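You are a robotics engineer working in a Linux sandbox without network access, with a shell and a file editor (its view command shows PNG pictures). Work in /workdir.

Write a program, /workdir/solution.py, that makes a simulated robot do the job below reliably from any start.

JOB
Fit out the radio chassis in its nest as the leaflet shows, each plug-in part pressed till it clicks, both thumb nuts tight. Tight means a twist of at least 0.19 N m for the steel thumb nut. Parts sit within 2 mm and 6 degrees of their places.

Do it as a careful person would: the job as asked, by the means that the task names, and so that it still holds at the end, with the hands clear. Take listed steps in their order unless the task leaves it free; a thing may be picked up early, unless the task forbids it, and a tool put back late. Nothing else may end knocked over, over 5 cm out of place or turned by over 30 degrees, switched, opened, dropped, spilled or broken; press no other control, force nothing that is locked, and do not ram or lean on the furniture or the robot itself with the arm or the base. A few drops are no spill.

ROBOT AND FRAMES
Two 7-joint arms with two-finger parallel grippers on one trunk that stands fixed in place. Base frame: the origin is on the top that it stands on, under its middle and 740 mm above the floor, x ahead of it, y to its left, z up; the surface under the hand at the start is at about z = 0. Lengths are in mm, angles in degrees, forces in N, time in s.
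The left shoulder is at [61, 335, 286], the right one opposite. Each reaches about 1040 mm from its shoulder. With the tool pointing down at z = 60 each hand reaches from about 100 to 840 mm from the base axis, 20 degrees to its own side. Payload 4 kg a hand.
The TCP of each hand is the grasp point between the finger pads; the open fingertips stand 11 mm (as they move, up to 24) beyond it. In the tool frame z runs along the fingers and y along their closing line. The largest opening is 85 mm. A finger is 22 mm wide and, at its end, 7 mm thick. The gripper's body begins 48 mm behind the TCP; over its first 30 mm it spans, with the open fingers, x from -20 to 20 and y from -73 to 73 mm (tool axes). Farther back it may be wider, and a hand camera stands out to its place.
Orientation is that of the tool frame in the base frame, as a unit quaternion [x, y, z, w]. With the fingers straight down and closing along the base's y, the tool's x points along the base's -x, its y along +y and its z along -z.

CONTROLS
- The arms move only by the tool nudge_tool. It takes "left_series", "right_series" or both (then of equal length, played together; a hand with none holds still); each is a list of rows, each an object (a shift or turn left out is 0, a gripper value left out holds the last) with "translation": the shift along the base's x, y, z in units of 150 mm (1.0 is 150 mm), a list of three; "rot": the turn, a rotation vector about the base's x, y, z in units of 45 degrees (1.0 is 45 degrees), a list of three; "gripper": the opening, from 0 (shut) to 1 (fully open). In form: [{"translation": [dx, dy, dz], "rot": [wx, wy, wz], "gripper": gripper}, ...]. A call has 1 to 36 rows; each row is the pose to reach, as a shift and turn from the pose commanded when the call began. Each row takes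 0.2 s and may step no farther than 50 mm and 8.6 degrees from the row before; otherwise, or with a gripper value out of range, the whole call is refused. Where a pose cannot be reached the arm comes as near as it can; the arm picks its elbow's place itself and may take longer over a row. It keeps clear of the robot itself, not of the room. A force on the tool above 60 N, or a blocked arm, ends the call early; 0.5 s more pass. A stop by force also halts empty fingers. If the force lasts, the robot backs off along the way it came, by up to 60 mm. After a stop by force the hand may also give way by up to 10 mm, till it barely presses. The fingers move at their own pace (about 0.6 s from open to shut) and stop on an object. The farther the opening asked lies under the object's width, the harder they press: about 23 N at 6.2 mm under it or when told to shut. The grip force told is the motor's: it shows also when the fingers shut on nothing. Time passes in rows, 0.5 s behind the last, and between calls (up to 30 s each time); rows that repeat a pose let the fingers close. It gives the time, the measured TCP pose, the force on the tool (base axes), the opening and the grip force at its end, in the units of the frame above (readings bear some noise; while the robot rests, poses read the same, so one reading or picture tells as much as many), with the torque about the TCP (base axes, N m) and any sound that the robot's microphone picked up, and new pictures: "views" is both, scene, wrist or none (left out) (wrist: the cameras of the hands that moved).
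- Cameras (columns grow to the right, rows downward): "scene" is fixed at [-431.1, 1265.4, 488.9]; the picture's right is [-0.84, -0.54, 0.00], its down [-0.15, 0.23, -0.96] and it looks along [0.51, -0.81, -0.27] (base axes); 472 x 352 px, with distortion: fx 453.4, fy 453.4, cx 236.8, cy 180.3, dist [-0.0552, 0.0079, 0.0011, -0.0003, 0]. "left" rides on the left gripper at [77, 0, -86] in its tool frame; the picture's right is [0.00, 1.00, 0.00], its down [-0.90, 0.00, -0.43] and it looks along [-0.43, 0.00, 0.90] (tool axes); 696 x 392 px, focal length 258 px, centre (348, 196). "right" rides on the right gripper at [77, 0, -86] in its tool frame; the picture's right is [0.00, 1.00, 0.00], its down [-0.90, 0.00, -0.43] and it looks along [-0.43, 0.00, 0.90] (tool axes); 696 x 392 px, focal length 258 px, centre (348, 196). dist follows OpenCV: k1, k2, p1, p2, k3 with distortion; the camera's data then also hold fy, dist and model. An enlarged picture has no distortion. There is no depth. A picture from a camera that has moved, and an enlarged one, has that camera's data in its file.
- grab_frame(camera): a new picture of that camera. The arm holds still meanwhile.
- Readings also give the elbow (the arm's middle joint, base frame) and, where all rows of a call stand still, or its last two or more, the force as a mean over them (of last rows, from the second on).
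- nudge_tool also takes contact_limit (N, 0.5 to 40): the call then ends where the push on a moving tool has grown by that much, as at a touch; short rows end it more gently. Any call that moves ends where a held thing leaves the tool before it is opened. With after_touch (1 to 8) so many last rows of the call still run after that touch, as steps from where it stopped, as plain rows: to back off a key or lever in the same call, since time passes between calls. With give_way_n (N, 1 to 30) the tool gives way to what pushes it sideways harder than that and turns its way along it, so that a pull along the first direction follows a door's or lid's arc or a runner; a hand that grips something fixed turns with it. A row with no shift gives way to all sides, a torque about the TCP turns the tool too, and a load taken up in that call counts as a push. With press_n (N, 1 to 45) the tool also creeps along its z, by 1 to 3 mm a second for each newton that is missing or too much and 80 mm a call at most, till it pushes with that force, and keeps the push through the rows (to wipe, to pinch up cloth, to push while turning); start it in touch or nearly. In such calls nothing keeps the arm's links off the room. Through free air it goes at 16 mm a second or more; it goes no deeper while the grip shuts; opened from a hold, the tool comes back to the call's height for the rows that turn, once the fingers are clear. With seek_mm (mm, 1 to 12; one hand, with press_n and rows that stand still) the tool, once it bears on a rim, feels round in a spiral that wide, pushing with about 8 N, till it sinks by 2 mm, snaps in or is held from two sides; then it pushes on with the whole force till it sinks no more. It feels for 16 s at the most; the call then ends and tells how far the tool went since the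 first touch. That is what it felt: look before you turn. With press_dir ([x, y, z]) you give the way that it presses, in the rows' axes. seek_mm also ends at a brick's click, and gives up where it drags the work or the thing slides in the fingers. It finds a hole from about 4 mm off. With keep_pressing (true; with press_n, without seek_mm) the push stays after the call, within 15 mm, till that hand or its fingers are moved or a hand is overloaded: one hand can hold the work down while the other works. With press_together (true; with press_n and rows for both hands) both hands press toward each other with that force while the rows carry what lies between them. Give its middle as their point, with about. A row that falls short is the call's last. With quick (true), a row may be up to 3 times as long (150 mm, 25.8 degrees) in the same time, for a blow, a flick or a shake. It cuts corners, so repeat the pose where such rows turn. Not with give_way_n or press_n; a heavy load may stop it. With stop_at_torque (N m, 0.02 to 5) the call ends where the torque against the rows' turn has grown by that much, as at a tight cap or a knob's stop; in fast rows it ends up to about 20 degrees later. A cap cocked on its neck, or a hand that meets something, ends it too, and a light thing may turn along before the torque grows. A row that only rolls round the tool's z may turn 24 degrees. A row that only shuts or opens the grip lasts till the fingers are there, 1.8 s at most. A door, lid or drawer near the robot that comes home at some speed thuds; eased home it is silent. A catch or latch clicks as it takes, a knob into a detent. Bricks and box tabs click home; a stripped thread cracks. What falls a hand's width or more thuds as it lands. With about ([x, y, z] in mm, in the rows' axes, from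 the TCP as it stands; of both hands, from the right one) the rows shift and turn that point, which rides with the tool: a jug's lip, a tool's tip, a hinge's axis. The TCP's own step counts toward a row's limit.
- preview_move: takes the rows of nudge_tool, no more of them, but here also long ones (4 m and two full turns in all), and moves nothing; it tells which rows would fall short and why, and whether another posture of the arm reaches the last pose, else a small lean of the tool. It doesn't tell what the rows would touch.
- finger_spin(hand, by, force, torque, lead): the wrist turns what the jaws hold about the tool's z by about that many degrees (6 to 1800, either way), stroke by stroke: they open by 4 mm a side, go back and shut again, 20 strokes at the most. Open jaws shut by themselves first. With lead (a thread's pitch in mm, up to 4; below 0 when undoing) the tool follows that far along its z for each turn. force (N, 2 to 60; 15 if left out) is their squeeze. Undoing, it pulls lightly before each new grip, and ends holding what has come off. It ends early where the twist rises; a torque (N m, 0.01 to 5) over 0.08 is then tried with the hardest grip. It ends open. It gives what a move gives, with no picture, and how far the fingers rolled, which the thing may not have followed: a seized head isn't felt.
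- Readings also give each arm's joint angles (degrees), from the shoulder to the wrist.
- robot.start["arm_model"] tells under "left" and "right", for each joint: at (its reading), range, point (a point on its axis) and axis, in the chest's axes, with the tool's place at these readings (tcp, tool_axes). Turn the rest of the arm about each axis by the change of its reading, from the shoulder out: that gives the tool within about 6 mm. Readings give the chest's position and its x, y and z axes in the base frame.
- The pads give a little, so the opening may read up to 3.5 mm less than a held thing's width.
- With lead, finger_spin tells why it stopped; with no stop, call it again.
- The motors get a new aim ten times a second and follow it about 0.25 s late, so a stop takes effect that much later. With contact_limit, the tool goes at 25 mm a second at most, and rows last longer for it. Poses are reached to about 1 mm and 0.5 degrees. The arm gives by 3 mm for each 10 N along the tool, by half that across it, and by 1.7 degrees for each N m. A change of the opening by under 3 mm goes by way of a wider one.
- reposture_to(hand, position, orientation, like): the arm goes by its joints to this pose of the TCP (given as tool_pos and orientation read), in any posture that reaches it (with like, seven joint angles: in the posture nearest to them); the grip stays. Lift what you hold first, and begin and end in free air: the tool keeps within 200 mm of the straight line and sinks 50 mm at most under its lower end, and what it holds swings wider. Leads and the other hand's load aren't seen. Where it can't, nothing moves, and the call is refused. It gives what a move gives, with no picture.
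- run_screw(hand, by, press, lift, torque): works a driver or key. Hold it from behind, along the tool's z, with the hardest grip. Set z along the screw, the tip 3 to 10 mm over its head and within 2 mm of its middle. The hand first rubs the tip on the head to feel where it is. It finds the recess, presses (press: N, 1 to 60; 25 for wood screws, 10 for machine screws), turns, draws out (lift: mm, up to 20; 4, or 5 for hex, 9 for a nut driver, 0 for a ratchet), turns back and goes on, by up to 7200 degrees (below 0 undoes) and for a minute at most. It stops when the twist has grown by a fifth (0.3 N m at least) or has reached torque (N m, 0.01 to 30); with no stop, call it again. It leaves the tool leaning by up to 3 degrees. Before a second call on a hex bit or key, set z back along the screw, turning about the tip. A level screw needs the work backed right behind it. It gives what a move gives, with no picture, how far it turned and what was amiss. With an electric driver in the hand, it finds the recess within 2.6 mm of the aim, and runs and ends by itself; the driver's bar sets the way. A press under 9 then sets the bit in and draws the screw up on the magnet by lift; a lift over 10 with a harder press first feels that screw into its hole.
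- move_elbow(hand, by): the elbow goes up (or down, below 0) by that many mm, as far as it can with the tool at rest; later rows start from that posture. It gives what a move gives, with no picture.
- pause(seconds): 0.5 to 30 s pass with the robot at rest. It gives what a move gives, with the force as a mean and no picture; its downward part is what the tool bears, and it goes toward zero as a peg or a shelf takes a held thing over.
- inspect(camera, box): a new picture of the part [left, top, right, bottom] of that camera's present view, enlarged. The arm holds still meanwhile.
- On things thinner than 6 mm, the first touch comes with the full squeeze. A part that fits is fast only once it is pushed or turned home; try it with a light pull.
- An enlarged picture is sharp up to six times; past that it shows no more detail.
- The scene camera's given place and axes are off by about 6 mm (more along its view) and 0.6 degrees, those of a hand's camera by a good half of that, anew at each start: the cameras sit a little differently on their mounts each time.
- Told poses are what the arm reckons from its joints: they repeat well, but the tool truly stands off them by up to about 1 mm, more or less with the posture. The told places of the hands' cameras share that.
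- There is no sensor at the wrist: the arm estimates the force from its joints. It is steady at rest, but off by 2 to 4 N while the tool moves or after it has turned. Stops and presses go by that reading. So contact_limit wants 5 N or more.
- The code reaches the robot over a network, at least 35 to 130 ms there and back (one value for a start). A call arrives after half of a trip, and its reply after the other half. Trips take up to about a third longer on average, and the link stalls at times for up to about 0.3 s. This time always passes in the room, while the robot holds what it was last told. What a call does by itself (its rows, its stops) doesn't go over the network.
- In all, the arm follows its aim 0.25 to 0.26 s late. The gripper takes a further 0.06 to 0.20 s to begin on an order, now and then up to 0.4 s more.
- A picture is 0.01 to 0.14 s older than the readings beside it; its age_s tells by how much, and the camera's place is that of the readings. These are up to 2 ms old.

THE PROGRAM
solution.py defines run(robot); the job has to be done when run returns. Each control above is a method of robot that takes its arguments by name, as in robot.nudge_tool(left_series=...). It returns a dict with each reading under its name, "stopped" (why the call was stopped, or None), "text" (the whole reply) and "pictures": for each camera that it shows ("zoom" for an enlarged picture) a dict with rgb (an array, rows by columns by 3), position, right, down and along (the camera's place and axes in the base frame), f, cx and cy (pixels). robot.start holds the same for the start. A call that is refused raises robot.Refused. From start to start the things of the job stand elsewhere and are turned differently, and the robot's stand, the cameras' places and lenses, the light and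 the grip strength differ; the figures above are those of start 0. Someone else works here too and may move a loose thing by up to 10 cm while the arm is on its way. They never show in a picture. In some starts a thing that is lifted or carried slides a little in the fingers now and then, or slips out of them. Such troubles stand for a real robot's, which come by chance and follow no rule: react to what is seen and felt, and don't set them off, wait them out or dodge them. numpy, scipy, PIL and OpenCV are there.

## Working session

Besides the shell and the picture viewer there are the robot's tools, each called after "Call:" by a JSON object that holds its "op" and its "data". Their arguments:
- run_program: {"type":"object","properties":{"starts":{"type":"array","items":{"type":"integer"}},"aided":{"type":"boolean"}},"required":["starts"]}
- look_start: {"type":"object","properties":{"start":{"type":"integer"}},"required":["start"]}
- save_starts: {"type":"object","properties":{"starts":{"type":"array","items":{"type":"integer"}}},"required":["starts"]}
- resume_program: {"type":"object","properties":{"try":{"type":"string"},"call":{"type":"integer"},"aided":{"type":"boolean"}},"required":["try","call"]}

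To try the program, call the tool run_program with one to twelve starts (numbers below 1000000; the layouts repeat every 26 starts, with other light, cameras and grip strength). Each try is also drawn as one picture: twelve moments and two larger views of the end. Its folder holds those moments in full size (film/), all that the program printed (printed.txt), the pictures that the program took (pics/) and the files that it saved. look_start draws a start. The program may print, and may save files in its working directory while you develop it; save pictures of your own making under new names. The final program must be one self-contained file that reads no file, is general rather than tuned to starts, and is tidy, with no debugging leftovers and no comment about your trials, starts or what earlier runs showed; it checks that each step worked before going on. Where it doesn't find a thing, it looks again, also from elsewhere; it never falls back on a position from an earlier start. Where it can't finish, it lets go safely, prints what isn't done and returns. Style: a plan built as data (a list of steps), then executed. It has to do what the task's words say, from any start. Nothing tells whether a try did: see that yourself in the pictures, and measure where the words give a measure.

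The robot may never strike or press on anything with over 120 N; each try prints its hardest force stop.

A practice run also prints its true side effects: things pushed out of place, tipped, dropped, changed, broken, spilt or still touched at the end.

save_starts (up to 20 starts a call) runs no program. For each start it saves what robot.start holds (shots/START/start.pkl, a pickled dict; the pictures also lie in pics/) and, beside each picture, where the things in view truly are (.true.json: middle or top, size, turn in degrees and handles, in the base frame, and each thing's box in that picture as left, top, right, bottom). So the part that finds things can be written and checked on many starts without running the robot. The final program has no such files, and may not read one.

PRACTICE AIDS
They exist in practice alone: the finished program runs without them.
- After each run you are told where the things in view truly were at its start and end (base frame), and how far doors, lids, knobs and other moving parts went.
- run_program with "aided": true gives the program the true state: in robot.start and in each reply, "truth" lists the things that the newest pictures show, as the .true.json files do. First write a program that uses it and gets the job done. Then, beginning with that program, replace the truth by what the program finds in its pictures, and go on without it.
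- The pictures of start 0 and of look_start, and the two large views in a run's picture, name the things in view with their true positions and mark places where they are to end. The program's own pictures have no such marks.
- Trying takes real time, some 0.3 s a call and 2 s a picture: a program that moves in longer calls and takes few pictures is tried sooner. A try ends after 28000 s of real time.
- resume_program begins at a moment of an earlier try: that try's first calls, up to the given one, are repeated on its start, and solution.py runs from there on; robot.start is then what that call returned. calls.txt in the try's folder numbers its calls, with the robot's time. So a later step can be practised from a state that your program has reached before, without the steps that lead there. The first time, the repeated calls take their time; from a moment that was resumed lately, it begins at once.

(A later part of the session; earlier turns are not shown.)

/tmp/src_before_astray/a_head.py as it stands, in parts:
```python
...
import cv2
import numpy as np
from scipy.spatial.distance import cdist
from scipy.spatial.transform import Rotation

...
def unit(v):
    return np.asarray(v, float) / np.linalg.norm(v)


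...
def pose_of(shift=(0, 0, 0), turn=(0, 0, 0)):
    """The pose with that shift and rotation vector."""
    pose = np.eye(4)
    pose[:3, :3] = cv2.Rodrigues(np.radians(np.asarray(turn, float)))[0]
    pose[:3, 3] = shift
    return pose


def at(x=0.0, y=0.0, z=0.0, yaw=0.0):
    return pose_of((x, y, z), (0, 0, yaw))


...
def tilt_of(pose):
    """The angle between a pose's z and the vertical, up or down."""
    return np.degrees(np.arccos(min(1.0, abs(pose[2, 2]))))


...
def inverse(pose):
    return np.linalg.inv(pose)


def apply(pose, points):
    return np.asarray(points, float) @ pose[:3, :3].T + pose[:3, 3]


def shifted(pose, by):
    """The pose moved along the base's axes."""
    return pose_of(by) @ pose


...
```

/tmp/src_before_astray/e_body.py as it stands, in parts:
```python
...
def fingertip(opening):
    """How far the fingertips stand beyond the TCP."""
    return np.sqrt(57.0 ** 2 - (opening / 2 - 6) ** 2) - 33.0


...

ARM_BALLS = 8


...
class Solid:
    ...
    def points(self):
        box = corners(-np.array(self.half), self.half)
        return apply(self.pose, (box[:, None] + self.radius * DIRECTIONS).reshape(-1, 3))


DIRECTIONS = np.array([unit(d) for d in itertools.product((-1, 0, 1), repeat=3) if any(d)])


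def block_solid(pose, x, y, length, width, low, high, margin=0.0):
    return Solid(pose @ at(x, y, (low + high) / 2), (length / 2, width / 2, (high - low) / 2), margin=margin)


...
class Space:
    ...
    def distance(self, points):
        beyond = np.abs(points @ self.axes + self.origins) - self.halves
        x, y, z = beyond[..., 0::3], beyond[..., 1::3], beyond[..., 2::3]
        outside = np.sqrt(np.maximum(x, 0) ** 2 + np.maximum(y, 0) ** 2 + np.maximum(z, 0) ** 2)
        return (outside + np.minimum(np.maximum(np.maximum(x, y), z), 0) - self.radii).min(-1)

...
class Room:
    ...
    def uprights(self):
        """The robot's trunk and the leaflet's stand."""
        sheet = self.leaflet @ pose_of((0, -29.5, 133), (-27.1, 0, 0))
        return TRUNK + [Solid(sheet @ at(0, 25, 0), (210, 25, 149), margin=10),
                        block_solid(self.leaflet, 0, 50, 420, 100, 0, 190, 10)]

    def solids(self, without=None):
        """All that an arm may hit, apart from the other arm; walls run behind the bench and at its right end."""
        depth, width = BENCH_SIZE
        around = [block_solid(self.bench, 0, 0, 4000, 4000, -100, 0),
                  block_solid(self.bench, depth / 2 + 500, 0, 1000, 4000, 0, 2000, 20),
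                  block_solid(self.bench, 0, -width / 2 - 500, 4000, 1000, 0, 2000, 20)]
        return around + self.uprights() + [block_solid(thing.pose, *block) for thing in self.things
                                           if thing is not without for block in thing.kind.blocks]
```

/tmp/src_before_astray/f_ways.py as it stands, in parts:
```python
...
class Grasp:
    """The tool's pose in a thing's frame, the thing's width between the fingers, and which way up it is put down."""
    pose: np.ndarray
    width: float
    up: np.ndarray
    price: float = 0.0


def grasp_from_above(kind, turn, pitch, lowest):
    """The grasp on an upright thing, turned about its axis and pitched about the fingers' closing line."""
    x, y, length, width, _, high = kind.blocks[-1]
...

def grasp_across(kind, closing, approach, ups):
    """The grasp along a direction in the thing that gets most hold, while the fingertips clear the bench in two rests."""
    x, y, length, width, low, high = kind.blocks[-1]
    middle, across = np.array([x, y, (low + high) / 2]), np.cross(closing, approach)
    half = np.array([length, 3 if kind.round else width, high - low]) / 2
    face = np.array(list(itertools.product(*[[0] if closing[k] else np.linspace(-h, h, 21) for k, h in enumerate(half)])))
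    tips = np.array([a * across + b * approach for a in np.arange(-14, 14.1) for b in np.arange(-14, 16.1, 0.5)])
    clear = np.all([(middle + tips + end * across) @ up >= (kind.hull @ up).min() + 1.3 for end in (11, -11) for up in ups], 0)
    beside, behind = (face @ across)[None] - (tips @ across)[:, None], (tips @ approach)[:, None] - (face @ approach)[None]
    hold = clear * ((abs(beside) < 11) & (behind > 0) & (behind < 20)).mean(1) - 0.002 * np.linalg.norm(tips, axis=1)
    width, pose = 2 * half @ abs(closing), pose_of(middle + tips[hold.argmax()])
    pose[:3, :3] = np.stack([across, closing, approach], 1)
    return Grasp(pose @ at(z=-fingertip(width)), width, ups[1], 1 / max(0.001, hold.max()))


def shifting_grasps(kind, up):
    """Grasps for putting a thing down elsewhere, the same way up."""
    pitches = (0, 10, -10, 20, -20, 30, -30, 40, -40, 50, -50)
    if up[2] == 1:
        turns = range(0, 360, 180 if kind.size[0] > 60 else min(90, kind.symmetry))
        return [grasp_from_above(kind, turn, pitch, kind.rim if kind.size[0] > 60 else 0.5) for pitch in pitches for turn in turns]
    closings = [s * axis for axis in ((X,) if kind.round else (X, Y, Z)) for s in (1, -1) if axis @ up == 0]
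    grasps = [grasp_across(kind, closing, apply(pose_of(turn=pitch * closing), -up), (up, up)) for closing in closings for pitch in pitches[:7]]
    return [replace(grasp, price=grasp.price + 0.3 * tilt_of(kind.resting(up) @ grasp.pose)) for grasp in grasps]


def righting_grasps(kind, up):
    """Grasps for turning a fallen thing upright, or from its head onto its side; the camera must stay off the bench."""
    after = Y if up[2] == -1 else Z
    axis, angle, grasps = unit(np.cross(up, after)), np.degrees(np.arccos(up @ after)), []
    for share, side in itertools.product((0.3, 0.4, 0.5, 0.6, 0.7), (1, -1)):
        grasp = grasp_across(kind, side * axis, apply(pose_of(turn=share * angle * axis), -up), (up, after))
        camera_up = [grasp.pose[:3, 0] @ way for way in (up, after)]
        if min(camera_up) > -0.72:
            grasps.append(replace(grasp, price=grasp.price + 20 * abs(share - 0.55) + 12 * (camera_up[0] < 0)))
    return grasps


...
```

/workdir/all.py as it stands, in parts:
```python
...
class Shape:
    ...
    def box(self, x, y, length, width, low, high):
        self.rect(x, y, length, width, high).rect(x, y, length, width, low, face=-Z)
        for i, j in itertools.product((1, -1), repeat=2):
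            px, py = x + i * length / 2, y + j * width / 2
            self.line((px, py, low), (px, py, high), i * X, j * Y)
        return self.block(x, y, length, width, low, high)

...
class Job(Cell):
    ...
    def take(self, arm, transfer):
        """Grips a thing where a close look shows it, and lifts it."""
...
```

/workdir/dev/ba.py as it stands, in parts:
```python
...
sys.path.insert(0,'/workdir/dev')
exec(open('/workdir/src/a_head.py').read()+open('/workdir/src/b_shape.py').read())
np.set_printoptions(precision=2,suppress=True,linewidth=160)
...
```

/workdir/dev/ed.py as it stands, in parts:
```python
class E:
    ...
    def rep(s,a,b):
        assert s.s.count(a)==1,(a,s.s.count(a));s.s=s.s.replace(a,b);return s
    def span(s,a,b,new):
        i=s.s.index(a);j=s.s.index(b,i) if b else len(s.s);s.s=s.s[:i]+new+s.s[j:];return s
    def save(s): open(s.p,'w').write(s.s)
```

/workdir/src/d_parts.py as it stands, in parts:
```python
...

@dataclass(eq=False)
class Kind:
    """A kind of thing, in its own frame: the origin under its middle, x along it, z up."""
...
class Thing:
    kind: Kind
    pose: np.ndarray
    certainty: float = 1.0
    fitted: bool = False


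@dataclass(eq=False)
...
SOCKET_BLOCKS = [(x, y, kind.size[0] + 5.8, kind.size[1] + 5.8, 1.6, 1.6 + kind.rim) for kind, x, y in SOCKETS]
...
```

```bash
cd /workdir; cat src/j_job.py; cat dev/wrap.py dev/drop_data.py
```

```text
# ---------------------------------------------------------------- the job

NUDGES = [(0, 0), (0, 0), (1.3, 0), (-1.3, 0), (0, 1), (0, -1)]     # where to try if a part does not go in
NUT_RISE = 6.6          # a nut rests this far over its seat before it is turned
NUT_GRIP_RISE = 3.0     # fingers that turn it stay this much higher than on a seated nut, clear of the bridge


class Job(Cell):
    """Carries out the steps of the plan."""

    def __init__(self, robot):
        super().__init__(robot)
        self.chassis = None
        self.board_place = None     # where the board has come to lie, in the chassis's frame
        self.nut_height = None      # how far the nut that is being turned stands over its seat

    def persist(self, action, tries):
        """Repeats an action till it gives a result; after a trouble the hands are freed first."""
        reason = "it takes too many moves"
        for _ in range(tries):
            try:
                if result := action():
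                    return result
            except Trouble as trouble:
                note("TROUBLE", trouble)  # dev
                reason = str(trouble)
                self.free_hands()
        raise Failure(reason)

    def prepare(self):
        """Finds the chassis, trues up both cameras on it, and looks for the parts."""
        self.room.things.clear()
        if not self.survey([CHASSIS], self.room.bench[:3, 3], 100):
            raise Trouble("the chassis is nowhere to be seen")
        self.chassis = self.room.things[0]
        self.chassis.fitted = True
        for arm in sorted(self.arms.values(), key=lambda arm: gap(arm.pose, self.chassis.pose)[0]):
            self.calibrate(arm, self.chassis)
        self.survey(PARTS)
        keep("room", (self.room.bench, self.room.leaflet, [(t.kind.name, t.pose) for t in self.room.things], self.cells, self.seen_bare))  # dev
        return True

    def do(self, step):
        """Brings a part into its place, and then makes sure that it holds there."""
        insert, secure = {"lay": (self.lay, self.check_laid), "plug": (self.plug, self.press_home),
                          "screw": (self.start_nut, self.tighten)}[step.action]
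        arm, thing, tool = self.persist(lambda: self.bring(step, insert), 14)
        self.persist(lambda: secure(arm, thing, tool), 6)

    def bring(self, step, insert):
        """Moves a part once; if that is into its place, gives the arm, the part and the tool's pose there."""
        goal = self.chassis.pose @ at(*step.place)
        transfer = cheapest(self.planner(thing).plan(goal, step.action == "screw", self.free_spots(thing))
                            for thing in self.locate(step.kind))
        if transfer is IMPOSSIBLE:
            for thing in self.loose(step.kind):
                self.lose(thing)
            raise Trouble(f"the {step.kind.name} is out of reach")
        note("STEP", step.title, transfer.take.side, "pitch", round(tilt_of(transfer.take.poses[0])), round(tilt_of(transfer.leave.poses[0])), "cost", round(transfer.cost), "final", transfer.final, transfer.thing.pose[:3, 3], step.kind.up_at(transfer.thing.pose))  # dev
        with self.working_at(transfer.take) as arm:
            self.take(arm, transfer)
        with self.working_at(transfer.leave):
            if not transfer.final:
                return self.set_down(arm, transfer.goal)
            insert(arm, inverse(self.chassis.pose) @ transfer.goal)
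        return arm, transfer.thing, transfer.thing.pose @ inverse(arm.held)

    def planner(self, thing):
        return Planner(self.room, thing, self.shunned, {side: arm.joints for side, arm in self.arms.items()})

    def free_spots(self, thing):
        """Places on the bench with room for a thing and the fingers, spread out, those near the chassis first."""
        needed = np.hypot(*thing.kind.size[:2]) / 2 + 25
        taken = self.cells[~self.seen_bare & (np.linalg.norm(self.cells - thing.pose[:3, 3], axis=1) > needed - 15)]
        free = ((cdist(self.cells, taken).min(1, initial=np.inf) > needed - 5) & on_bench(self.room.bench, self.cells, needed + 20)
                & (Space(self.room.solids(without=thing)[1:]).distance(self.cells + 5 * Z) > needed))
        spots = []
        for cell in sorted(self.cells[free], key=lambda cell: np.linalg.norm(cell - self.chassis.pose[:3, 3])):
            if all(np.linalg.norm(cell - spot) > 70 for spot in spots):
                spots.append(cell)
        return spots[:20]

    # taking and putting down

    def take(self, arm, transfer):
        """Grips a thing where a close look shows it, and lifts it."""
        thing, kind, grasp = transfer.thing, transfer.thing.kind, transfer.grasp
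        thing.pose = transfer.start
        arm.grip(grasp.width + 12)
        view = self.look(arm, apply(thing.pose, kind.outer(10)), without=thing)
        score, pose = find_again(view, kind, thing.pose)
        note("hover", kind.name, score, filled(view, kind, pose), (pose - thing.pose)[:3, 3], gap(pose, thing.pose)[1])  # dev
        keep("hover", (view, kind.name, thing.pose, pose))  # dev
        if score < POSSIBLE:
            self.abandon(transfer, "is no longer where it was")
        moved, thing.pose, tool = max(gap(pose, thing.pose)), pose, pose @ grasp.pose
        if moved > 8:
            thing.certainty = min(score, SURE)
            raise Trouble(f"the {kind.name} has been moved")
        arm.move(shifted(tool, 22 * Z))
        if arm.feel(tool, 7, 3):
            self.abandon(transfer, "leaves no room for the fingers")
        arm.grip(0)
        if abs(arm.opening - grasp.width) > 2.5:
            arm.grip(max(arm.opening + 6, grasp.width + 12))
            self.abandon(transfer, "was not between the fingers")
        miss = inverse(arm.pose) @ tool
        arm.load, arm.held = thing, pose_of(miss[:3, 3] * [1, 0, 1], turn_of(miss) * Y) @ inverse(grasp.pose)
        arm.least_opening = max(0.5 * arm.opening, arm.opening - 4)
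        if tilt_of(tool) > 12:
            arm.rise(22)
        arm.shift(shifted(arm.commanded, (transfer.take.poses[3] - transfer.take.poses[2])[:3, 3] - (arm.commanded - tool)[2, 3] * Z), 25)

    def abandon(self, transfer, reason):
        self.shunned.append(transfer.take)
        self.lose(transfer.thing)
        raise Trouble(f"the {transfer.thing.kind.name} {reason}")

    @staticmethod
    def let_go(arm, pose, fitted):
        """Opens the fingers, bearing down a little so that they do not lift the thing, and draws them off."""
        thing, arm.load = arm.load, None
        thing.pose, thing.fitted = pose, fitted
        arm.shift(shifted(arm.commanded, (arm.pose[2, 3] - arm.commanded[2, 3] - 1.0 * fitted) * Z), 25, arm.opening + 6)
        arm.rise(max(35, CARRY_HEIGHT - pose[2, 3]))

    def set_down(self, arm, goal):
        """Stands the load on the bench."""
        thing, tool = arm.load, goal @ inverse(arm.held)
        arm.move(shifted(tool, 38 * Z))
        if not arm.feel(shifted(tool, 9 * Z), 6, 4):
            arm.feel(shifted(tool, -5 * Z), 6, 1.5)
        height = (arm.pose @ arm.held)[2, 3] - goal[2, 3]
        note("set down", height)  # dev
        if height > 9:
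            raise Blocked("something is in the way on the bench")
        if not is_upright(thing.pose) or height > 1.5:
            self.disturbed.add(thing.kind)
            thing.certainty = LIKELY
        self.let_go(arm, goal, False)

    def free_hands(self):
        """Raises the hands; a load goes back to where it was taken from, or to a free spot."""
        for arm in sorted(self.arms.values(), key=lambda arm: arm.load is not None):
            for _ in range(6):
                with contextlib.suppress(Trouble):
                    arm.rest()
                    if arm.dropped:
                        thing, arm.load = arm.load, None
                        thing.pose = arm.pose @ arm.held
                        self.lose(thing)
                    arm.rise(max(3, 135 - arm.pose[2, 3]))
                    if arm.load:
                        self.put_back(arm)
                    break

    def put_back(self, arm):
        thing, grasp = arm.load, Grasp(inverse(arm.held), arm.opening, arm.load.kind.up_at(arm.load.pose))
        planner = self.planner(thing)
        rests = [at(*spot[:2], 0, yaw) @ thing.kind.resting(grasp.up) for spot in self.free_spots(thing)[:8] for yaw in range(0, 360, 45)]
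        leaves = [(rest, planner.leaving(arm.side, rest, grasp)) for rest in [thing.pose, *rests]]
        transfer = cheapest(Transfer(leave.cost + 10 * (rest is not thing.pose), goal=rest, leave=leave) for rest, leave in leaves if leave)
        if transfer is IMPOSSIBLE:
            raise Trouble("there is no place to put the part down")
        with self.working_at(transfer.leave):
            self.set_down(arm, transfer.goal)

    # fitting

    @staticmethod
    def lower(arm, seat, tool, force, step, firm=True):
        """Goes down toward a tool pose till it meets that force; gives the load's height over its seat."""
        (arm.feel if firm else arm.push)(tool, force, step)
        return (arm.pose @ arm.held)[2, 3] - seat[2, 3]

    def plug(self, arm, place):
        """Presses the load into its socket, till it clicks or the fingers can press no harder."""
        kind = arm.load.kind
        arm.move(shifted(arm.chassis @ place @ inverse(arm.held), 35 * Z))
        view = arm.picture(apply(arm.pose @ arm.held, kind.outer(25)))
        for thing in self.room.things:
            if thing.fitted and thing.kind not in (BOARD, CHASSIS):
                view.hide(apply(thing.pose, thing.kind.outer()), 1)
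        view.hide(apply(arm.pose @ arm.held, kind.outer()), 1.5)
        board, quality = refine([view], BOARD.shape, arm.chassis @ self.board_place, (0.7, 0.7, 0.3, 0.1, 0.1, 0.2), (1.5, 1, 0.6, 0.4))
        note("board", (inverse(arm.chassis @ self.board_place) @ board)[:3, 3], quality)  # dev
        seat = board @ at(z=-BOARD_LEVEL) @ place
        for nudge in NUDGES:
            tool = seat @ at(*nudge) @ inverse(arm.held)
            arm.move(shifted(tool, (kind.rim + 2.5) * Z), 12)
            arm.sounds.clear()
            heights = []
            for force in (9, 14, 19, 23):
                heights.append(self.lower(arm, seat, shifted(tool, -9 * Z), force, 1, force < 10) - kind.rim)
                note("plug", nudge, force, round(heights[-1] + kind.rim, 1), (inverse(seat) @ arm.pose @ arm.held)[:2, 3], arm.sounds)  # dev
                if arm.clicked or force > 20 and heights[0] < -1.1 and heights[-1] < -2.5:
                    if arm.clicked and heights[-1] + kind.rim > 1:
                        arm.feel(shifted(tool, -9 * Z), 12, 1)
                    return self.let_go(arm, seat, True)
                if force > 10 and heights[-1] > max(-2.0, heights[-2] - 0.7):
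                    break
        raise Trouble(f"the {kind.name} does not go into its socket")

    @staticmethod
    def height_seen(arm, thing, guesses):
        """How far a part stands over its seat, by a close look."""
        view, shape = arm.picture(apply(thing.pose, thing.kind.outer(10))), thing.kind.shape.above(-1 if thing.kind is BRIDGE else thing.kind.rim + 3)
        quality, pose = best_of(refine([view], shape, shifted(thing.pose, z * Z), (0.3, 0.3, 2, 0.01, 0.01, 0.3), (2, 1.4, 1, 0.6, 0.4))[::-1]
                                for z in guesses)
        note("seated", thing.kind.name, pose[2, 3] - thing.pose[2, 3], quality, arm.sounds)  # dev
        keep("seated", (view, thing.kind.name, thing.pose))  # dev
        return pose[2, 3] - thing.pose[2, 3]

    def press_home(self, arm, thing, tool):
        """Unless a part has clicked and shows right down in its socket, presses on its top with the shut fingers."""
        if self.height_seen(arm, thing, (0, 4.5)) < 2 and arm.clicked:
            return True
        lowest = np.array([-10 * np.sign(round(tool[2, 0], 1)), 0, fingertip(0)])
        touch = shifted(tool, apply(thing.pose, thing.kind.size[2] * Z) - apply(tool, lowest))
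        arm.grip(0)
        arm.move(shifted(touch, 12 * Z))
        for force in (12, 18, 24, 32):
            arm.push(shifted(touch, -14 * Z), force, 1)
            height = arm.pose[2, 3] - touch[2, 3]
            note("PRESS", force, height, arm.sounds)  # dev
            if arm.clicked and height < 1.5:
                break
        arm.rise(60)
        if not arm.clicked or height > 1.5:
            raise Trouble(f"the {thing.kind.name} does not click into its socket")
        return True

    def thread_on(self, arm, place, rest, slack):
        """Lowers the load over the studs till it rests at about that height over its place; gives its seat."""
        seat = arm.chassis @ place
        above = STUD_TOP + 3 - seat[2, 3]
        arm.move(shifted(seat @ inverse(arm.held), (above + 5) * Z))
        for nudge in NUDGES:
            tool = seat @ at(*nudge) @ inverse(arm.held)
            arm.move(shifted(tool, above * Z), 12)
            for level, force, step in ((max(rest + 2, above - 10), 6, 1.5), (rest + 2, 7, 3), (rest - 5, 7, 1.5)):
                height = self.lower(arm, seat, shifted(tool, level * Z), force, step)
                if arm.stopped:
                    break
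            note("thread on", nudge, round(height, 1), (inverse(seat) @ arm.pose @ arm.held)[:2, 3])  # dev
            if height < rest + slack:
                return seat
        raise Trouble(f"the {arm.load.kind.name} does not go over the studs")

    def lay(self, arm, place):
        self.let_go(arm, self.thread_on(arm, place, 0, 4), True)

    def check_laid(self, arm, thing, tool):
        """Makes sure that a part lies right down, and notes exactly where the board lies."""
        if thing.kind is BOARD:
            view = arm.picture(apply(thing.pose, BOARD.outer(4)))
            pose, quality = refine([view], BOARD.shape, thing.pose, (1, 1, 3, 1, 1, 1), (2, 1.4, 1, 0.6, 0.4))
            place = inverse(arm.chassis) @ pose
            note("board seated", place[:3, 3], turn_of(place), quality)  # dev
            self.board_place, height = at(*place[:2, 3], BOARD_LEVEL, yaw_of(place)), place[2, 3] - BOARD_LEVEL
        else:
            height = self.height_seen(arm, thing, (0, 4.5))
        if height > 2.5:
            raise Trouble(f"the {thing.kind.name} does not lie right down")
        return True

    def start_nut(self, arm, place):
        arm.load.pose = self.thread_on(arm, place, NUT_RISE, 2.5)
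        arm.load.fitted, arm.load, self.nut_height = True, None, NUT_RISE

    def spin(self, arm, thing, tool, by, torque):
        """Turns a nut by up to that angle; tells whether it is then right down, and has held against that torque."""
        level = max(self.nut_height, NUT_GRIP_RISE)
        grip = shifted(swung(tool, tool[:3, 3], yaw_of(arm.pose) - yaw_of(tool)), level * Z)
        if arm.pose[2, 3] > grip[2, 3] + 15:
            arm.move(shifted(grip, 15 * Z))
        arm.feel(grip, 8, 2)
        lead = float(np.clip((level - NUT_GRIP_RISE) * 360 / by, 0.01, 1))
        reply = arm.call("finger_spin", hand=arm.side, by=by, force=15, torque=torque, lead=lead)
        arm.aim = arm.reading
        note("spun", arm.pose[:3, 3] - tool[:3, 3], [l for l in reply["text"].split("\n") if not l.startswith(("left", "right", "chest", "t:"))])  # dev
        if arm.opening < NUT.size[0] + 5:
            arm.grip(NUT.size[0] + 9)
        self.nut_height = np.clip(self.height_seen(arm, thing, (0, 3, 6)), 0, NUT_RISE)
        return "torque asked" in reply["text"] and self.nut_height < 1.5

    def tighten(self, arm, thing, tool):
        """Turns a nut down till the twist rises, then tries it with a twist well over what counts as tight."""
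        if not any(self.spin(arm, thing, tool, 720, 0.22) for _ in range(7)):
            raise Trouble("the thumb nut does not go down")
        if not any(self.spin(arm, thing, tool, 120, torque) for torque in (0.3, 0.26, 0.22)):
            raise Trouble("the thumb nut does not get tight")
        arm.rise(40)
        return True


def run(robot):
    """Works through the plan; if a step cannot be done, lets go safely and tells what is left."""
    job, left = None, list(PLAN)
    try:
        job = Job(robot)
        job.persist(job.prepare, 3)
        while left:
            job.do(left[0])
            left.pop(0)
    except (Trouble, Failure) as reason:
        print(f"Stopped: {reason}. Not done: " + "; ".join(step.title for step in left))
    if job:
        job.free_hands()
    if not left:
        print("All parts are fitted and both thumb nuts are tight.")


# ---- development wrapper
import pickle, time, traceback
np.set_printoptions(precision=2, suppress=True, linewidth=200)
CAP = 2600; LOG = None; NOW = [0.0]; COUNT = [0]; CALLS = [0]; TRUTH = [None]
def note(*a):
    LOG.write(f"[{NOW[0]:.0f} #{CALLS[0]}] " + " ".join(str(x) for x in a).replace('np.float64', '').replace('np.float32', '').replace('array', '') + "\n"); LOG.flush()
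def slim(x):
    if isinstance(x, View):
        return dict(view=1, jpg=cv2.imencode('.png', x.rgb.astype(np.uint8))[1], told=x.told, pose=x.pose, f=x.f, middle=x.middle, hidden=np.packbits(x.hidden > 0),
                    bench=None if x.tints is None else tint_of(x.soft[0, 0]) - x.tints[0, 0])
    if isinstance(x, np.ndarray) and x.dtype == bool and x.ndim == 2: return dict(bits=np.packbits(x), shape=x.shape)
    if isinstance(x, (list, tuple)): return [slim(y) for y in x]
    return x
def keep(name, data):
    COUNT[0] += 1
    pickle.dump((slim(data), TRUTH[0]), open(f"{COUNT[0]:03d}_{name}.pkl", "wb")); note("   kept", f"{COUNT[0]:03d}_{name}")
class Proxy:
    def __init__(s, robot): s.r = robot; s.start = robot.start; s.Refused = robot.Refused
    def __getattr__(s, name):
        def call(**k):
            assert NOW[0] < CAP, 'time cap'
            side = k.get('hand') or k.get('camera') or ('left' if 'left_series' in k else 'right' if 'right_series' in k else s.side)
            s.side = side
            try: r = getattr(s.r, name)(**k)
            except s.r.Refused as e:
                note('   REFUSED', name, k.get('position'), k.get('like'), e); raise
            NOW[0] = r.get('t', NOW[0]); CALLS[0] += 1; TRUTH[0] = r.get('truth', TRUTH[0])
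            if name not in ('grab_frame', 'inspect', 'pause'):
                extra = [l for l in r['text'].split('\n') if not l.startswith(('left_', 'right_', 'chest', 't:', 'stopped in', 'left joints', 'right joints', 'truth'))]
                rows = k.get(side + '_series')
                what = f"{np.array(rows[-1].get('translation', [0, 0, 0])) * 150} g={rows[0].get('gripper', -1 / 85) * 85:.0f} lim={k.get('contact_limit')}" if rows else np.round(k['like']).astype(int) if 'like' in k else {a: b for a, b in k.items() if a != 'hand'}
                note('     ', side[0], name[:5], what, '->', r[side + '_tool_pos'], 'w', r[side + '_grip_width'], 'F', r[side + '_contact_force'], *([np.round(r[side + '_joint angles']).astype(int)] if not rows else []), (r['stopped'] or '')[:150], *extra)
            return r
        return call
plain_run = globals().get('run')
def survey_only(robot):
    cell = Cell(robot)
    cell.survey([CHASSIS], cell.room.bench[:3, 3], 100)
    chassis = cell.room.things[0]
    for arm in sorted(cell.arms.values(), key=lambda arm: np.linalg.norm((arm.pose - chassis.pose)[:2, 3])): cell.calibrate(arm, chassis)
    try: cell.survey([step.kind for step in PLAN])
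    finally:
        pickle.dump((cell.room.bench, cell.room.leaflet, [(t.kind.name, t.pose) for t in cell.room.things], cell.cells, cell.seen_bare), open('room.pkl', 'wb'))
        print('found', len(cell.room.things), 'at', NOW[0])
def run(robot):
    global LOG
    LOG = open('log.txt', 'w'); t = time.time()
    try: MAIN(Proxy(robot))
    except Exception as e: print('CRASH', repr(e)[:200]); note(traceback.format_exc())
    print('robot time', NOW[0], 'real', round(time.time() - t), 'cpu', round(time.process_time()))
def let_slip(job, step, rng, offset=None):
    """dev: take the part and let it fall over the chassis"""
    goal = job.chassis.pose @ at(*step.place)
    transfer = cheapest(job.planner(t).plan(goal, step.action == "screw", job.free_spots(t)) for t in job.locate(step.kind))
    if not transfer.final: return False
    with job.working_at(transfer.take) as arm: job.take(arm, transfer)
    job.travel(transfer.leave)
    spot = apply(job.chassis.pose, np.r_[rng.uniform([-70, -55], [70, 55]) if offset is None else offset, 0])
    if rng.random() < 0.25 and offset is None: spot = arm.pose[:3, 3]
    v = at(yaw=rng.uniform(0, 360))[:3, 0] * rng.uniform(0, 12)
    arm.shift(shifted(arm.commanded, (spot - arm.commanded[:3, 3]) * [1, 1, 0] - 2 * v), 25)
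    rows = [{"translation": (v * k / 150).tolist()} for k in (1, 2, 3, 4, 4, 4)]
    rows[1]["gripper"] = (arm.opening + 10) / 85
    thing, arm.load = arm.load, None
    arm.call("nudge_tool", **{arm.side + "_series": rows}); arm.rest(); arm.aim = arm.reading
    thing.pose = arm.pose @ arm.held; job.lose(thing); note("DROPPED", step.kind.name, thing.pose[:3, 3])
    return True

def drop_data(robot):
    seed = int(abs(robot.start['left_tool_pos'][0] * 10)) if 0 else int(robot.start['pictures']['scene']['rgb'].sum() % 100003)
    rng = np.random.default_rng(seed)
    job = Job(robot); job.persist(job.prepare, 3)
    first = int(os.path.basename(os.getcwd())[-1]) if 0 else [0, 1, 3, 4, 6, 8, 9, 10, 12, 13, 14, 15][START_INDEX(robot)]
    for k, step in enumerate(PLAN):
        if k < first: job.do(step); continue
        if k >= first + (1 if first == 0 else 3): break
        offs = [(-50, 0), (50, 0), (0, 0)][k - first] + rng.uniform([-15, -50], [15, 50])
        try:
            if not let_slip(job, step, rng, offs * (0.4 if step.kind.size[0] > 100 else 1)): continue
        except (Trouble, Failure) as e: note('skip', e); job.free_hands(); continue
        mid = job.chassis.pose[:3, 3] + 25 * Z
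        frame = mid + corners((-140, -140, -25), (140, 140, 40))
        wide = job.views_round(job.arms_for(mid), mid, 170, lambda arm: job.glance(arm, frame))
        true = [t for t in TRUTH[0] if t['name'] == step.kind.name]
        known = [t.kind.middle(t.pose) for t in job.room.things if t.kind is step.kind]
        true = [t for t in true if all(np.linalg.norm(np.array(t['centre']) - p) > 8 for p in known)]
        close = []
        if true:
            c = np.array(true[0]['centre']); note('TRUE', true[0], apply(inverse(job.chassis.pose), c))
            close = job.views_round(job.arms_for(c), c, c[2] + 75, lambda arm: job.glance(arm, c + corners((-1, -1, -1), (1, 1, 1)) * (max(step.kind.size) / 2 + 10)))
        keep('astray', (wide, close, step.kind.name, [(t.kind.name, t.pose, t.fitted) for t in job.room.things], job.room.bench, job.room.leaflet, true))
        if true: job.room.things.append(Thing(step.kind, at(*c) @ at(z=-step.kind.size[2] / 2), 1.0, True))
import os
def START_INDEX(robot):
    note('cwd', os.getcwd())
    m = re.search(r'start(\d+)', os.getcwd())
    return int(m.group(1)) % 12 if m else int(robot.start['pictures']['scene']['rgb'].sum() % 12)
```

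```bash
cd /workdir; cat dev/a0.py dev/a2.py dev/a5.py dev/lib.py dev/ed.py
```

```text
from lib import *
from scipy.ndimage import gaussian_filter, maximum_filter
def samples(pat='031'):
    for f in sorted(glob.glob(f'/workdir/runs/{pat}*/*astray.pkl')):
        (wide,close,name,things,bench,leaflet,true),_=kept(f)
        room=Room(bench,leaflet);room.things=[Thing(KINDS[n],p,1,fit_) for n,p,fit_ in things]
        yield f[14:],wide,close,KINDS[name],room,(np.array(true[0]['centre']) if true else None)
from a0 import *
def stray_places(views, kind, middle, space):
    line = np.arange(-150, 151, 3.0)
    grid = np.stack(np.meshgrid(middle[0] + line, middle[1] + line, np.arange(1.5, 86, 3.0), indexing="ij"), -1)
    alike = []
    for view in views:
        pixels = view.project(grid)
        alike.append(np.where(view.shows(pixels), view.read((resemblance(view.tints, kind) > THR) & ~view.bare, pixels), 0.6))
    agreed = np.mean(alike, 0) ** 3
    agreed[agreed > 0.1] *= space.distance(grid[agreed > 0.1]) > 1.5
    density = gaussian_filter(agreed * (agreed > 0.1), np.median(kind.size) / 9, mode='constant')
    peaks = (density == maximum_filter(density, (5, 5, 60))) & (density > 0.08)
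    order = np.argsort(-density[peaks])[:10]
    return grid[peaks][order], density[peaks][order]
THR=float(sys.argv[1]) if len(sys.argv)>1 else 0.1
if __name__=='__main__':
  for f,wide,close,kind,room,c in samples():
    t=time.time()
    P,D=stray_places(wide,kind,room.things[0].pose[:3,3],Space(room.solids()))
    if c is None: c=np.array([266,162,32.])
    d=np.linalg.norm((P-c)[:,:2],axis=1);k=d.argmin() if len(P) else -1
    print(f[4:16],kind.name[:14].ljust(14),'rank',k,'off',(P[k]-c).round(0) if len(P) else None,D[:8].round(2),round(time.time()-t,1))
from a0 import *
def in_front(solid, point, eye):
    local, seer = apply(inverse(solid.pose), [point, eye])
    nearest = np.clip(local, -np.array(solid.half), solid.half)
    return (nearest - local) @ (seer - nearest) > 0
def body_points(kind, pose):
    x, y, length, width, low, high = max(kind.blocks, key=lambda block: block[2] * block[3])
    line=np.linspace(-0.35,0.35,4)*(0.85 if kind.round else 1)
    return apply(pose @ at(x,y,(low+high)/2), np.array(list(itertools.product(line,line,line)))*[length,width,high-low])
def find_astray(views, kind, near, space):
    shape, size = kind.fallen_shape or kind.shape, max(kind.size)
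    step = max(2, size / 22)
    leans = [np.eye(4)] + [pose_of(turn=min(22, 2000 / size) * at(yaw=yaw)[:3, 0]) for yaw in range(0, 360, 60)]
    turns = [lean @ at(yaw=yaw) @ kind.resting(up) for up in kind.ups if up[2] > -1 or len(kind.blocks) > 1 for lean in leans
             for yaw in ([0] if kind.period(up) == 30 else np.arange(0, kind.period(up), min(15, 2000 / size)))]
    guesses = [shifted(turn, near - kind.middle(turn)) for turn in turns]
    results = []
    for guess in search(views, shape, guesses, 4 * step, step, np.arange(-16, 5, 4))[:12]:
        middle = kind.middle(guess)
        def place(x, _=None):
            return at(*middle) @ pose_of(x[:3], x[3:]) @ shifted(guess, -middle)
        x, quality = fit(views, shape, place, (4, 4, 6, 15, 15, 10), [r for r in (12, 8, 5, 3, 3, 2, 2, 1.4, 1, 0.6) if r < 2.1 * step])
        pose = place(x); inner = body_points(kind, pose)
        fill = np.mean([(resemblance(view.read(view.tints, p[view.shows(p)]), kind) > 0.1).mean() if view.shows(p).any() else .5 for view in views for p in [view.project(inner)]])
        free = (space.distance(inner) > -1).mean()
        results.append((quality * np.sqrt(fill) * free**2, pose, quality, fill, free))
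    return sorted(results,key=lambda r:-r[0])
def job(a):
    k,(f,wide,close,kind,room,c)=a
    if not close: return None
    t=time.time();rng=np.random.default_rng(k)
    near=c+rng.uniform([-5,-5,2],[5,5,12])*(3 if kind is BOARD else 1)*[1,1,.3 if kind is BOARD else 1]
    for v in close:
        for s in room.solids()[3+len(room.uprights()):]:
            if in_front(s,near,v.eye): v.hide(s.points(),0.5)
    R=find_astray(close,kind,near,Space([s for t in room.things for b in t.kind.blocks if b not in SOCKET_BLOCKS for s in [block_solid(t.pose,*b)]]))
    s,p,q,fill,free=R[0]
    others=[round(r[0],2) for r in R if np.linalg.norm(kind.middle(r[1])-kind.middle(p))>2][:2]
    print(f[4:16],kind.name[:14].ljust(14),'s %.2f q %.2f fill %.2f free %.2f'%(s,q,fill,free),'off',(kind.middle(p)-c).round(1),'tilt',round(tilt_of(p)),others,round(time.time()-t),flush=True)
    v=close[0];im=draw(v,kind.fallen_shape or kind.shape,p,1);im[v.hidden>0]//=2;px=v.project(c).astype(int);r=int(min(190,(30 if kind.size[0]<60 else 120)*v.scale(c)))
    return cv2.resize(cv2.getRectSubPix(im,(2*r,2*r),tuple(map(float,px))),(200,200)),(f,p)
if __name__=='__main__':
    from multiprocessing import Pool
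    S=list(enumerate(samples()))
    def J(i): return job(S[i])
    with Pool(2) as P: out=[o for o in P.map(J,range(len(S)),1) if o is not None]
    ims=[o[0] for o in out];pickle.dump(dict(o[1] for o in out),open('/tmp/poses.pkl','wb'))
    ims+=[ims[0]*0]*(-len(ims)%7)
    cv2.imwrite('../pics/m.png',np.vstack([np.hstack(ims[i:i+7]) for i in range(0,len(ims),7)]))
import sys,pickle,glob,json,time,os
sys.path.insert(0,'/workdir/dev')
exec(compile(''.join(open(f).read() for f in sorted(glob.glob('/workdir/src/*.py'))),'/workdir/all.py','exec'))
open('/workdir/all.py','w').write(''.join(open(f).read() for f in sorted(glob.glob('/workdir/src/*.py'))))
np.set_printoptions(precision=2,suppress=True,linewidth=170)
def load(f): return pickle.load(open(f,'rb'))
KINDS={s.kind.name:s.kind for s in PLAN}
def true_things(s):
    out=[]
    for c in('scene','left','right'):
        for t in json.load(open(f'/workdir/shots/{s}/pics/000_{c}.true.json'))['things']:
            if not any(u['name']==t['name'] and u['centre']==t['centre'] for u in out): out.append(t)
    return out
def draw(view,shape,pose,sc=2,im=None,col=(255,0,255)):
    if im is None: im=cv2.resize(view.rgb[:,:,::-1].astype(np.uint8),None,fx=sc,fy=sc,interpolation=cv2.INTER_CUBIC)
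    rows,px,n=view.outline(shape,pose)
    for p in px[view.shows(px)]: cv2.circle(im,tuple(np.rint((p+.5)*sc-.5).astype(int)),1,col,-1)
    return im
def note(*a): pass
def keep(*a): pass
def fat(x):
    if isinstance(x,dict) and 'view' in x:
        v=View(dict(rgb=cv2.imdecode(x['jpg'],1),right=x['told'][:3,0],down=x['told'][:3,1],along=x['told'][:3,2],position=x['told'][:3,3],f=x['f'],cx=x['middle'][0]+.5,cy=x['middle'][1]+.5))
        v.pose=x['pose'];v.hidden=np.unpackbits(x['hidden'])[:v.hidden.size].reshape(v.hidden.shape)
        if x['bench'] is not None: v.tints=tint_of(v.soft)-x['bench'];v.bare=is_bare(v.tints)
        return v
    if isinstance(x,dict) and 'bits' in x: return np.unpackbits(x['bits'])[:np.prod(x['shape'])].reshape(x['shape'])>0
    if isinstance(x,list): return [fat(y) for y in x]
    return x
def kept(f):
    d,t=load(f);return fat(d),t
KINDS['chassis']=CHASSIS
class E:
    def __init__(s,path): s.p='/workdir/'+path;s.s=open(s.p).read()
    def rep(s,a,b):
        assert s.s.count(a)==1,(a,s.s.count(a));s.s=s.s.replace(a,b);return s
    def span(s,a,b,new):
        i=s.s.index(a);j=s.s.index(b,i) if b else len(s.s);s.s=s.s[:i]+new+s.s[j:];return s
    def save(s): open(s.p,'w').write(s.s)
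```

```bash
cd /workdir; cp -r src /tmp/src_before_astray2; cat > /tmp/e1.py <<'EOF'
import sys; sys.path.insert(0,'/workdir/dev')
from ed import E
E('src/a_head.py').rep('''import numpy as np
from scipy.spatial.distance''','''import numpy as np
from scipy.ndimage import gaussian_filter, maximum_filter
from scipy.spatial.distance''').save()

E('src/d_parts.py').rep('''    fitted: bool = False
''','''    fitted: bool = False
    astray: bool = False        # whether it has fallen among other things, and lies there anyhow
''').save()

E('src/e_body.py').rep('''ARM_BALLS = 8
''','''def finger_points(width, opening):
    """Points in the room that the fingers' ends pass through as they close from an opening to a width, in the tool frame."""
    return np.array([(x, s * y, fingertip(width) - up) for s in (1, -1) for x in np.linspace(-11, 11, 9)
                     for y in np.linspace(width / 2 + 1, opening / 2 + 7, 4) for up in (0, 8, 20)])


ARM_BALLS = 8
''').rep('''        return apply(self.pose, (box[:, None] + self.radius * DIRECTIONS).reshape(-1, 3))
''','''        return apply(self.pose, (box[:, None] + self.radius * DIRECTIONS).reshape(-1, 3))

    def lies_before(self, point, eye):
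        """Whether this box would hide a point from the eye, rather than be hidden by it."""
        point, eye = apply(inverse(self.pose), [point, eye])
        nearest = np.clip(point, -np.array(self.half), self.half)
        return (nearest - point) @ (eye - nearest) > 0
''').rep('''        return around + self.uprights() + [block_solid(thing.pose, *block) for thing in self.things
                                           if thing is not without for block in thing.kind.blocks]''',
'''        return around + self.uprights() + self.blocks(without)

    def blocks(self, without=None, sockets=True):
        """The room that the known things but one take."""
        return [block_solid(thing.pose, *block) for thing in self.things if thing is not without
                for block in thing.kind.blocks if sockets or block not in SOCKET_BLOCKS]''').save()

f=E('src/f_ways.py')
f.rep('''    price: float = 0.0


def grasp_from_above''','''    price: float = 0.0
    play: float = 12.0      # by how much the fingers open wider than the thing


def grasp_from_above''')
f.span('def grasp_across(','def shifting_grasps','''def grasps_across(kind, closing, approach, ups):
    """Grasps along a direction in the thing, first those that get most hold while the fingertips clear the bench in two rests."""
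    x, y, length, width, low, high = kind.blocks[-1]
    middle, across = np.array([x, y, (low + high) / 2]), np.cross(closing, approach)
    half = np.array([length, 3 if kind.round else width, high - low]) / 2
    face = np.array(list(itertools.product(*[[0] if closing[k] else np.linspace(-h, h, 21) for k, h in enumerate(half)])))
    tips = np.array([a * across + b * approach for a in np.arange(-14, 14.1) for b in np.arange(-14, 16.1, 0.5)])
    clear = np.all([(middle + tips + end * across) @ up >= (kind.hull @ up).min() + 1.3 for end in (11, -11) for up in ups], 0)
    beside, behind = (face @ across)[None] - (tips @ across)[:, None], (tips @ approach)[:, None] - (face @ approach)[None]
    hold = clear * ((abs(beside) < 11) & (behind > 0) & (behind < 20)).mean(1) - 0.002 * np.linalg.norm(tips, axis=1)
    width, turned = 2 * half @ abs(closing), np.eye(4)
    turned[:3, :3] = np.stack([across, closing, approach], 1)
    for k in np.argsort(-hold, kind="stable"):
        yield Grasp(shifted(turned, middle + tips[k] - fingertip(width) * approach), width, ups[1], 1 / max(0.001, hold[k]))


''')
f.rep('''    grasps = [grasp_across(kind, closing, apply(pose_of(turn=pitch * closing), -up), (up, up)) for closing in closings for pitch in pitches[:7]]
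''','''    grasps = [next(grasps_across(kind, closing, apply(pose_of(turn=pitch * closing), -up), (up, up)))
              for closing in closings for pitch in pitches[:7]]
''')
f.rep('grasp = grasp_across(kind, side * axis, apply(pose_of(turn=share * angle * axis), -up), (up, after))','grasp = next(grasps_across(kind, side * axis, apply(pose_of(turn=share * angle * axis), -up), (up, after)))')
f.rep('''@dataclass(eq=False)
class Transfer:''','''def rescuing_grasps(kind, pose, space):
    """Grasps for a thing that lies anyhow among others, with room for the fingers between them."""
    spins = range(0, 360, 15) if kind.round else (0, 180)
    for spin, axis, side, pitch in itertools.product(spins, (X,) if kind.round else (X, Y, Z), (1, -1), (0, 15, -15, 30, -30)):
        like = pose @ at(yaw=spin)
        upward = like[2, :3]
        up = max((up for up in kind.ups if up @ axis == 0), key=lambda up: up @ upward)
        if up @ upward < 0.7 or abs(axis @ upward) > (0.6 if abs(up[2]) == 1 or not kind.round else 0.14):
            continue
        approach = apply(pose_of(turn=pitch * axis), unit(axis * (axis @ upward) - upward))
        firm = list(itertools.takewhile(lambda grasp: grasp.price < 12, grasps_across(kind, side * axis, approach, (up, up))))
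        for play in (12, 8, 5):
            roomy = (grasp for grasp in firm[::3]
                     if space.distance(apply(like @ grasp.pose, finger_points(grasp.width, grasp.width + play))).min() > 0.8)
            if grasp := next(roomy, None):
                price = 3 * grasp.price + 0.1 * (12 - play) ** 2 + 0.2 * tilt_of(like @ grasp.pose) + 10 * abs(axis @ upward)
                yield like, replace(grasp, price=price, play=play)


@dataclass(eq=False)
class Transfer:''')
f.save()
EOF
grep -n "easiest_lift\|way_round" src/*.py
```

```text
src/f_ways.py:257:        best = self.next_lift(pose) if is_upright(pose) else self.way_round(righting_grasps(kind, up), spots, np.inf)
src/f_ways.py:260:            best = cheapest([best, self.way_round(shifts, spots, best.cost - 5)])
src/f_ways.py:263:    def way_round(self, grasps, spots, worth):
src/f_ways.py:265:        lifts = sorted((self.easiest_lift(self.thing.pose, grasps, [side]) for side in SHOULDER), key=lambda lift: lift.cost)
src/f_ways.py:272:            return self.easiest_lift(pose, righting_grasps(self.kind, self.kind.up_at(pose)), SHOULDER)
src/f_ways.py:282:    def easiest_lift(self, pose, grasps, sides):
```

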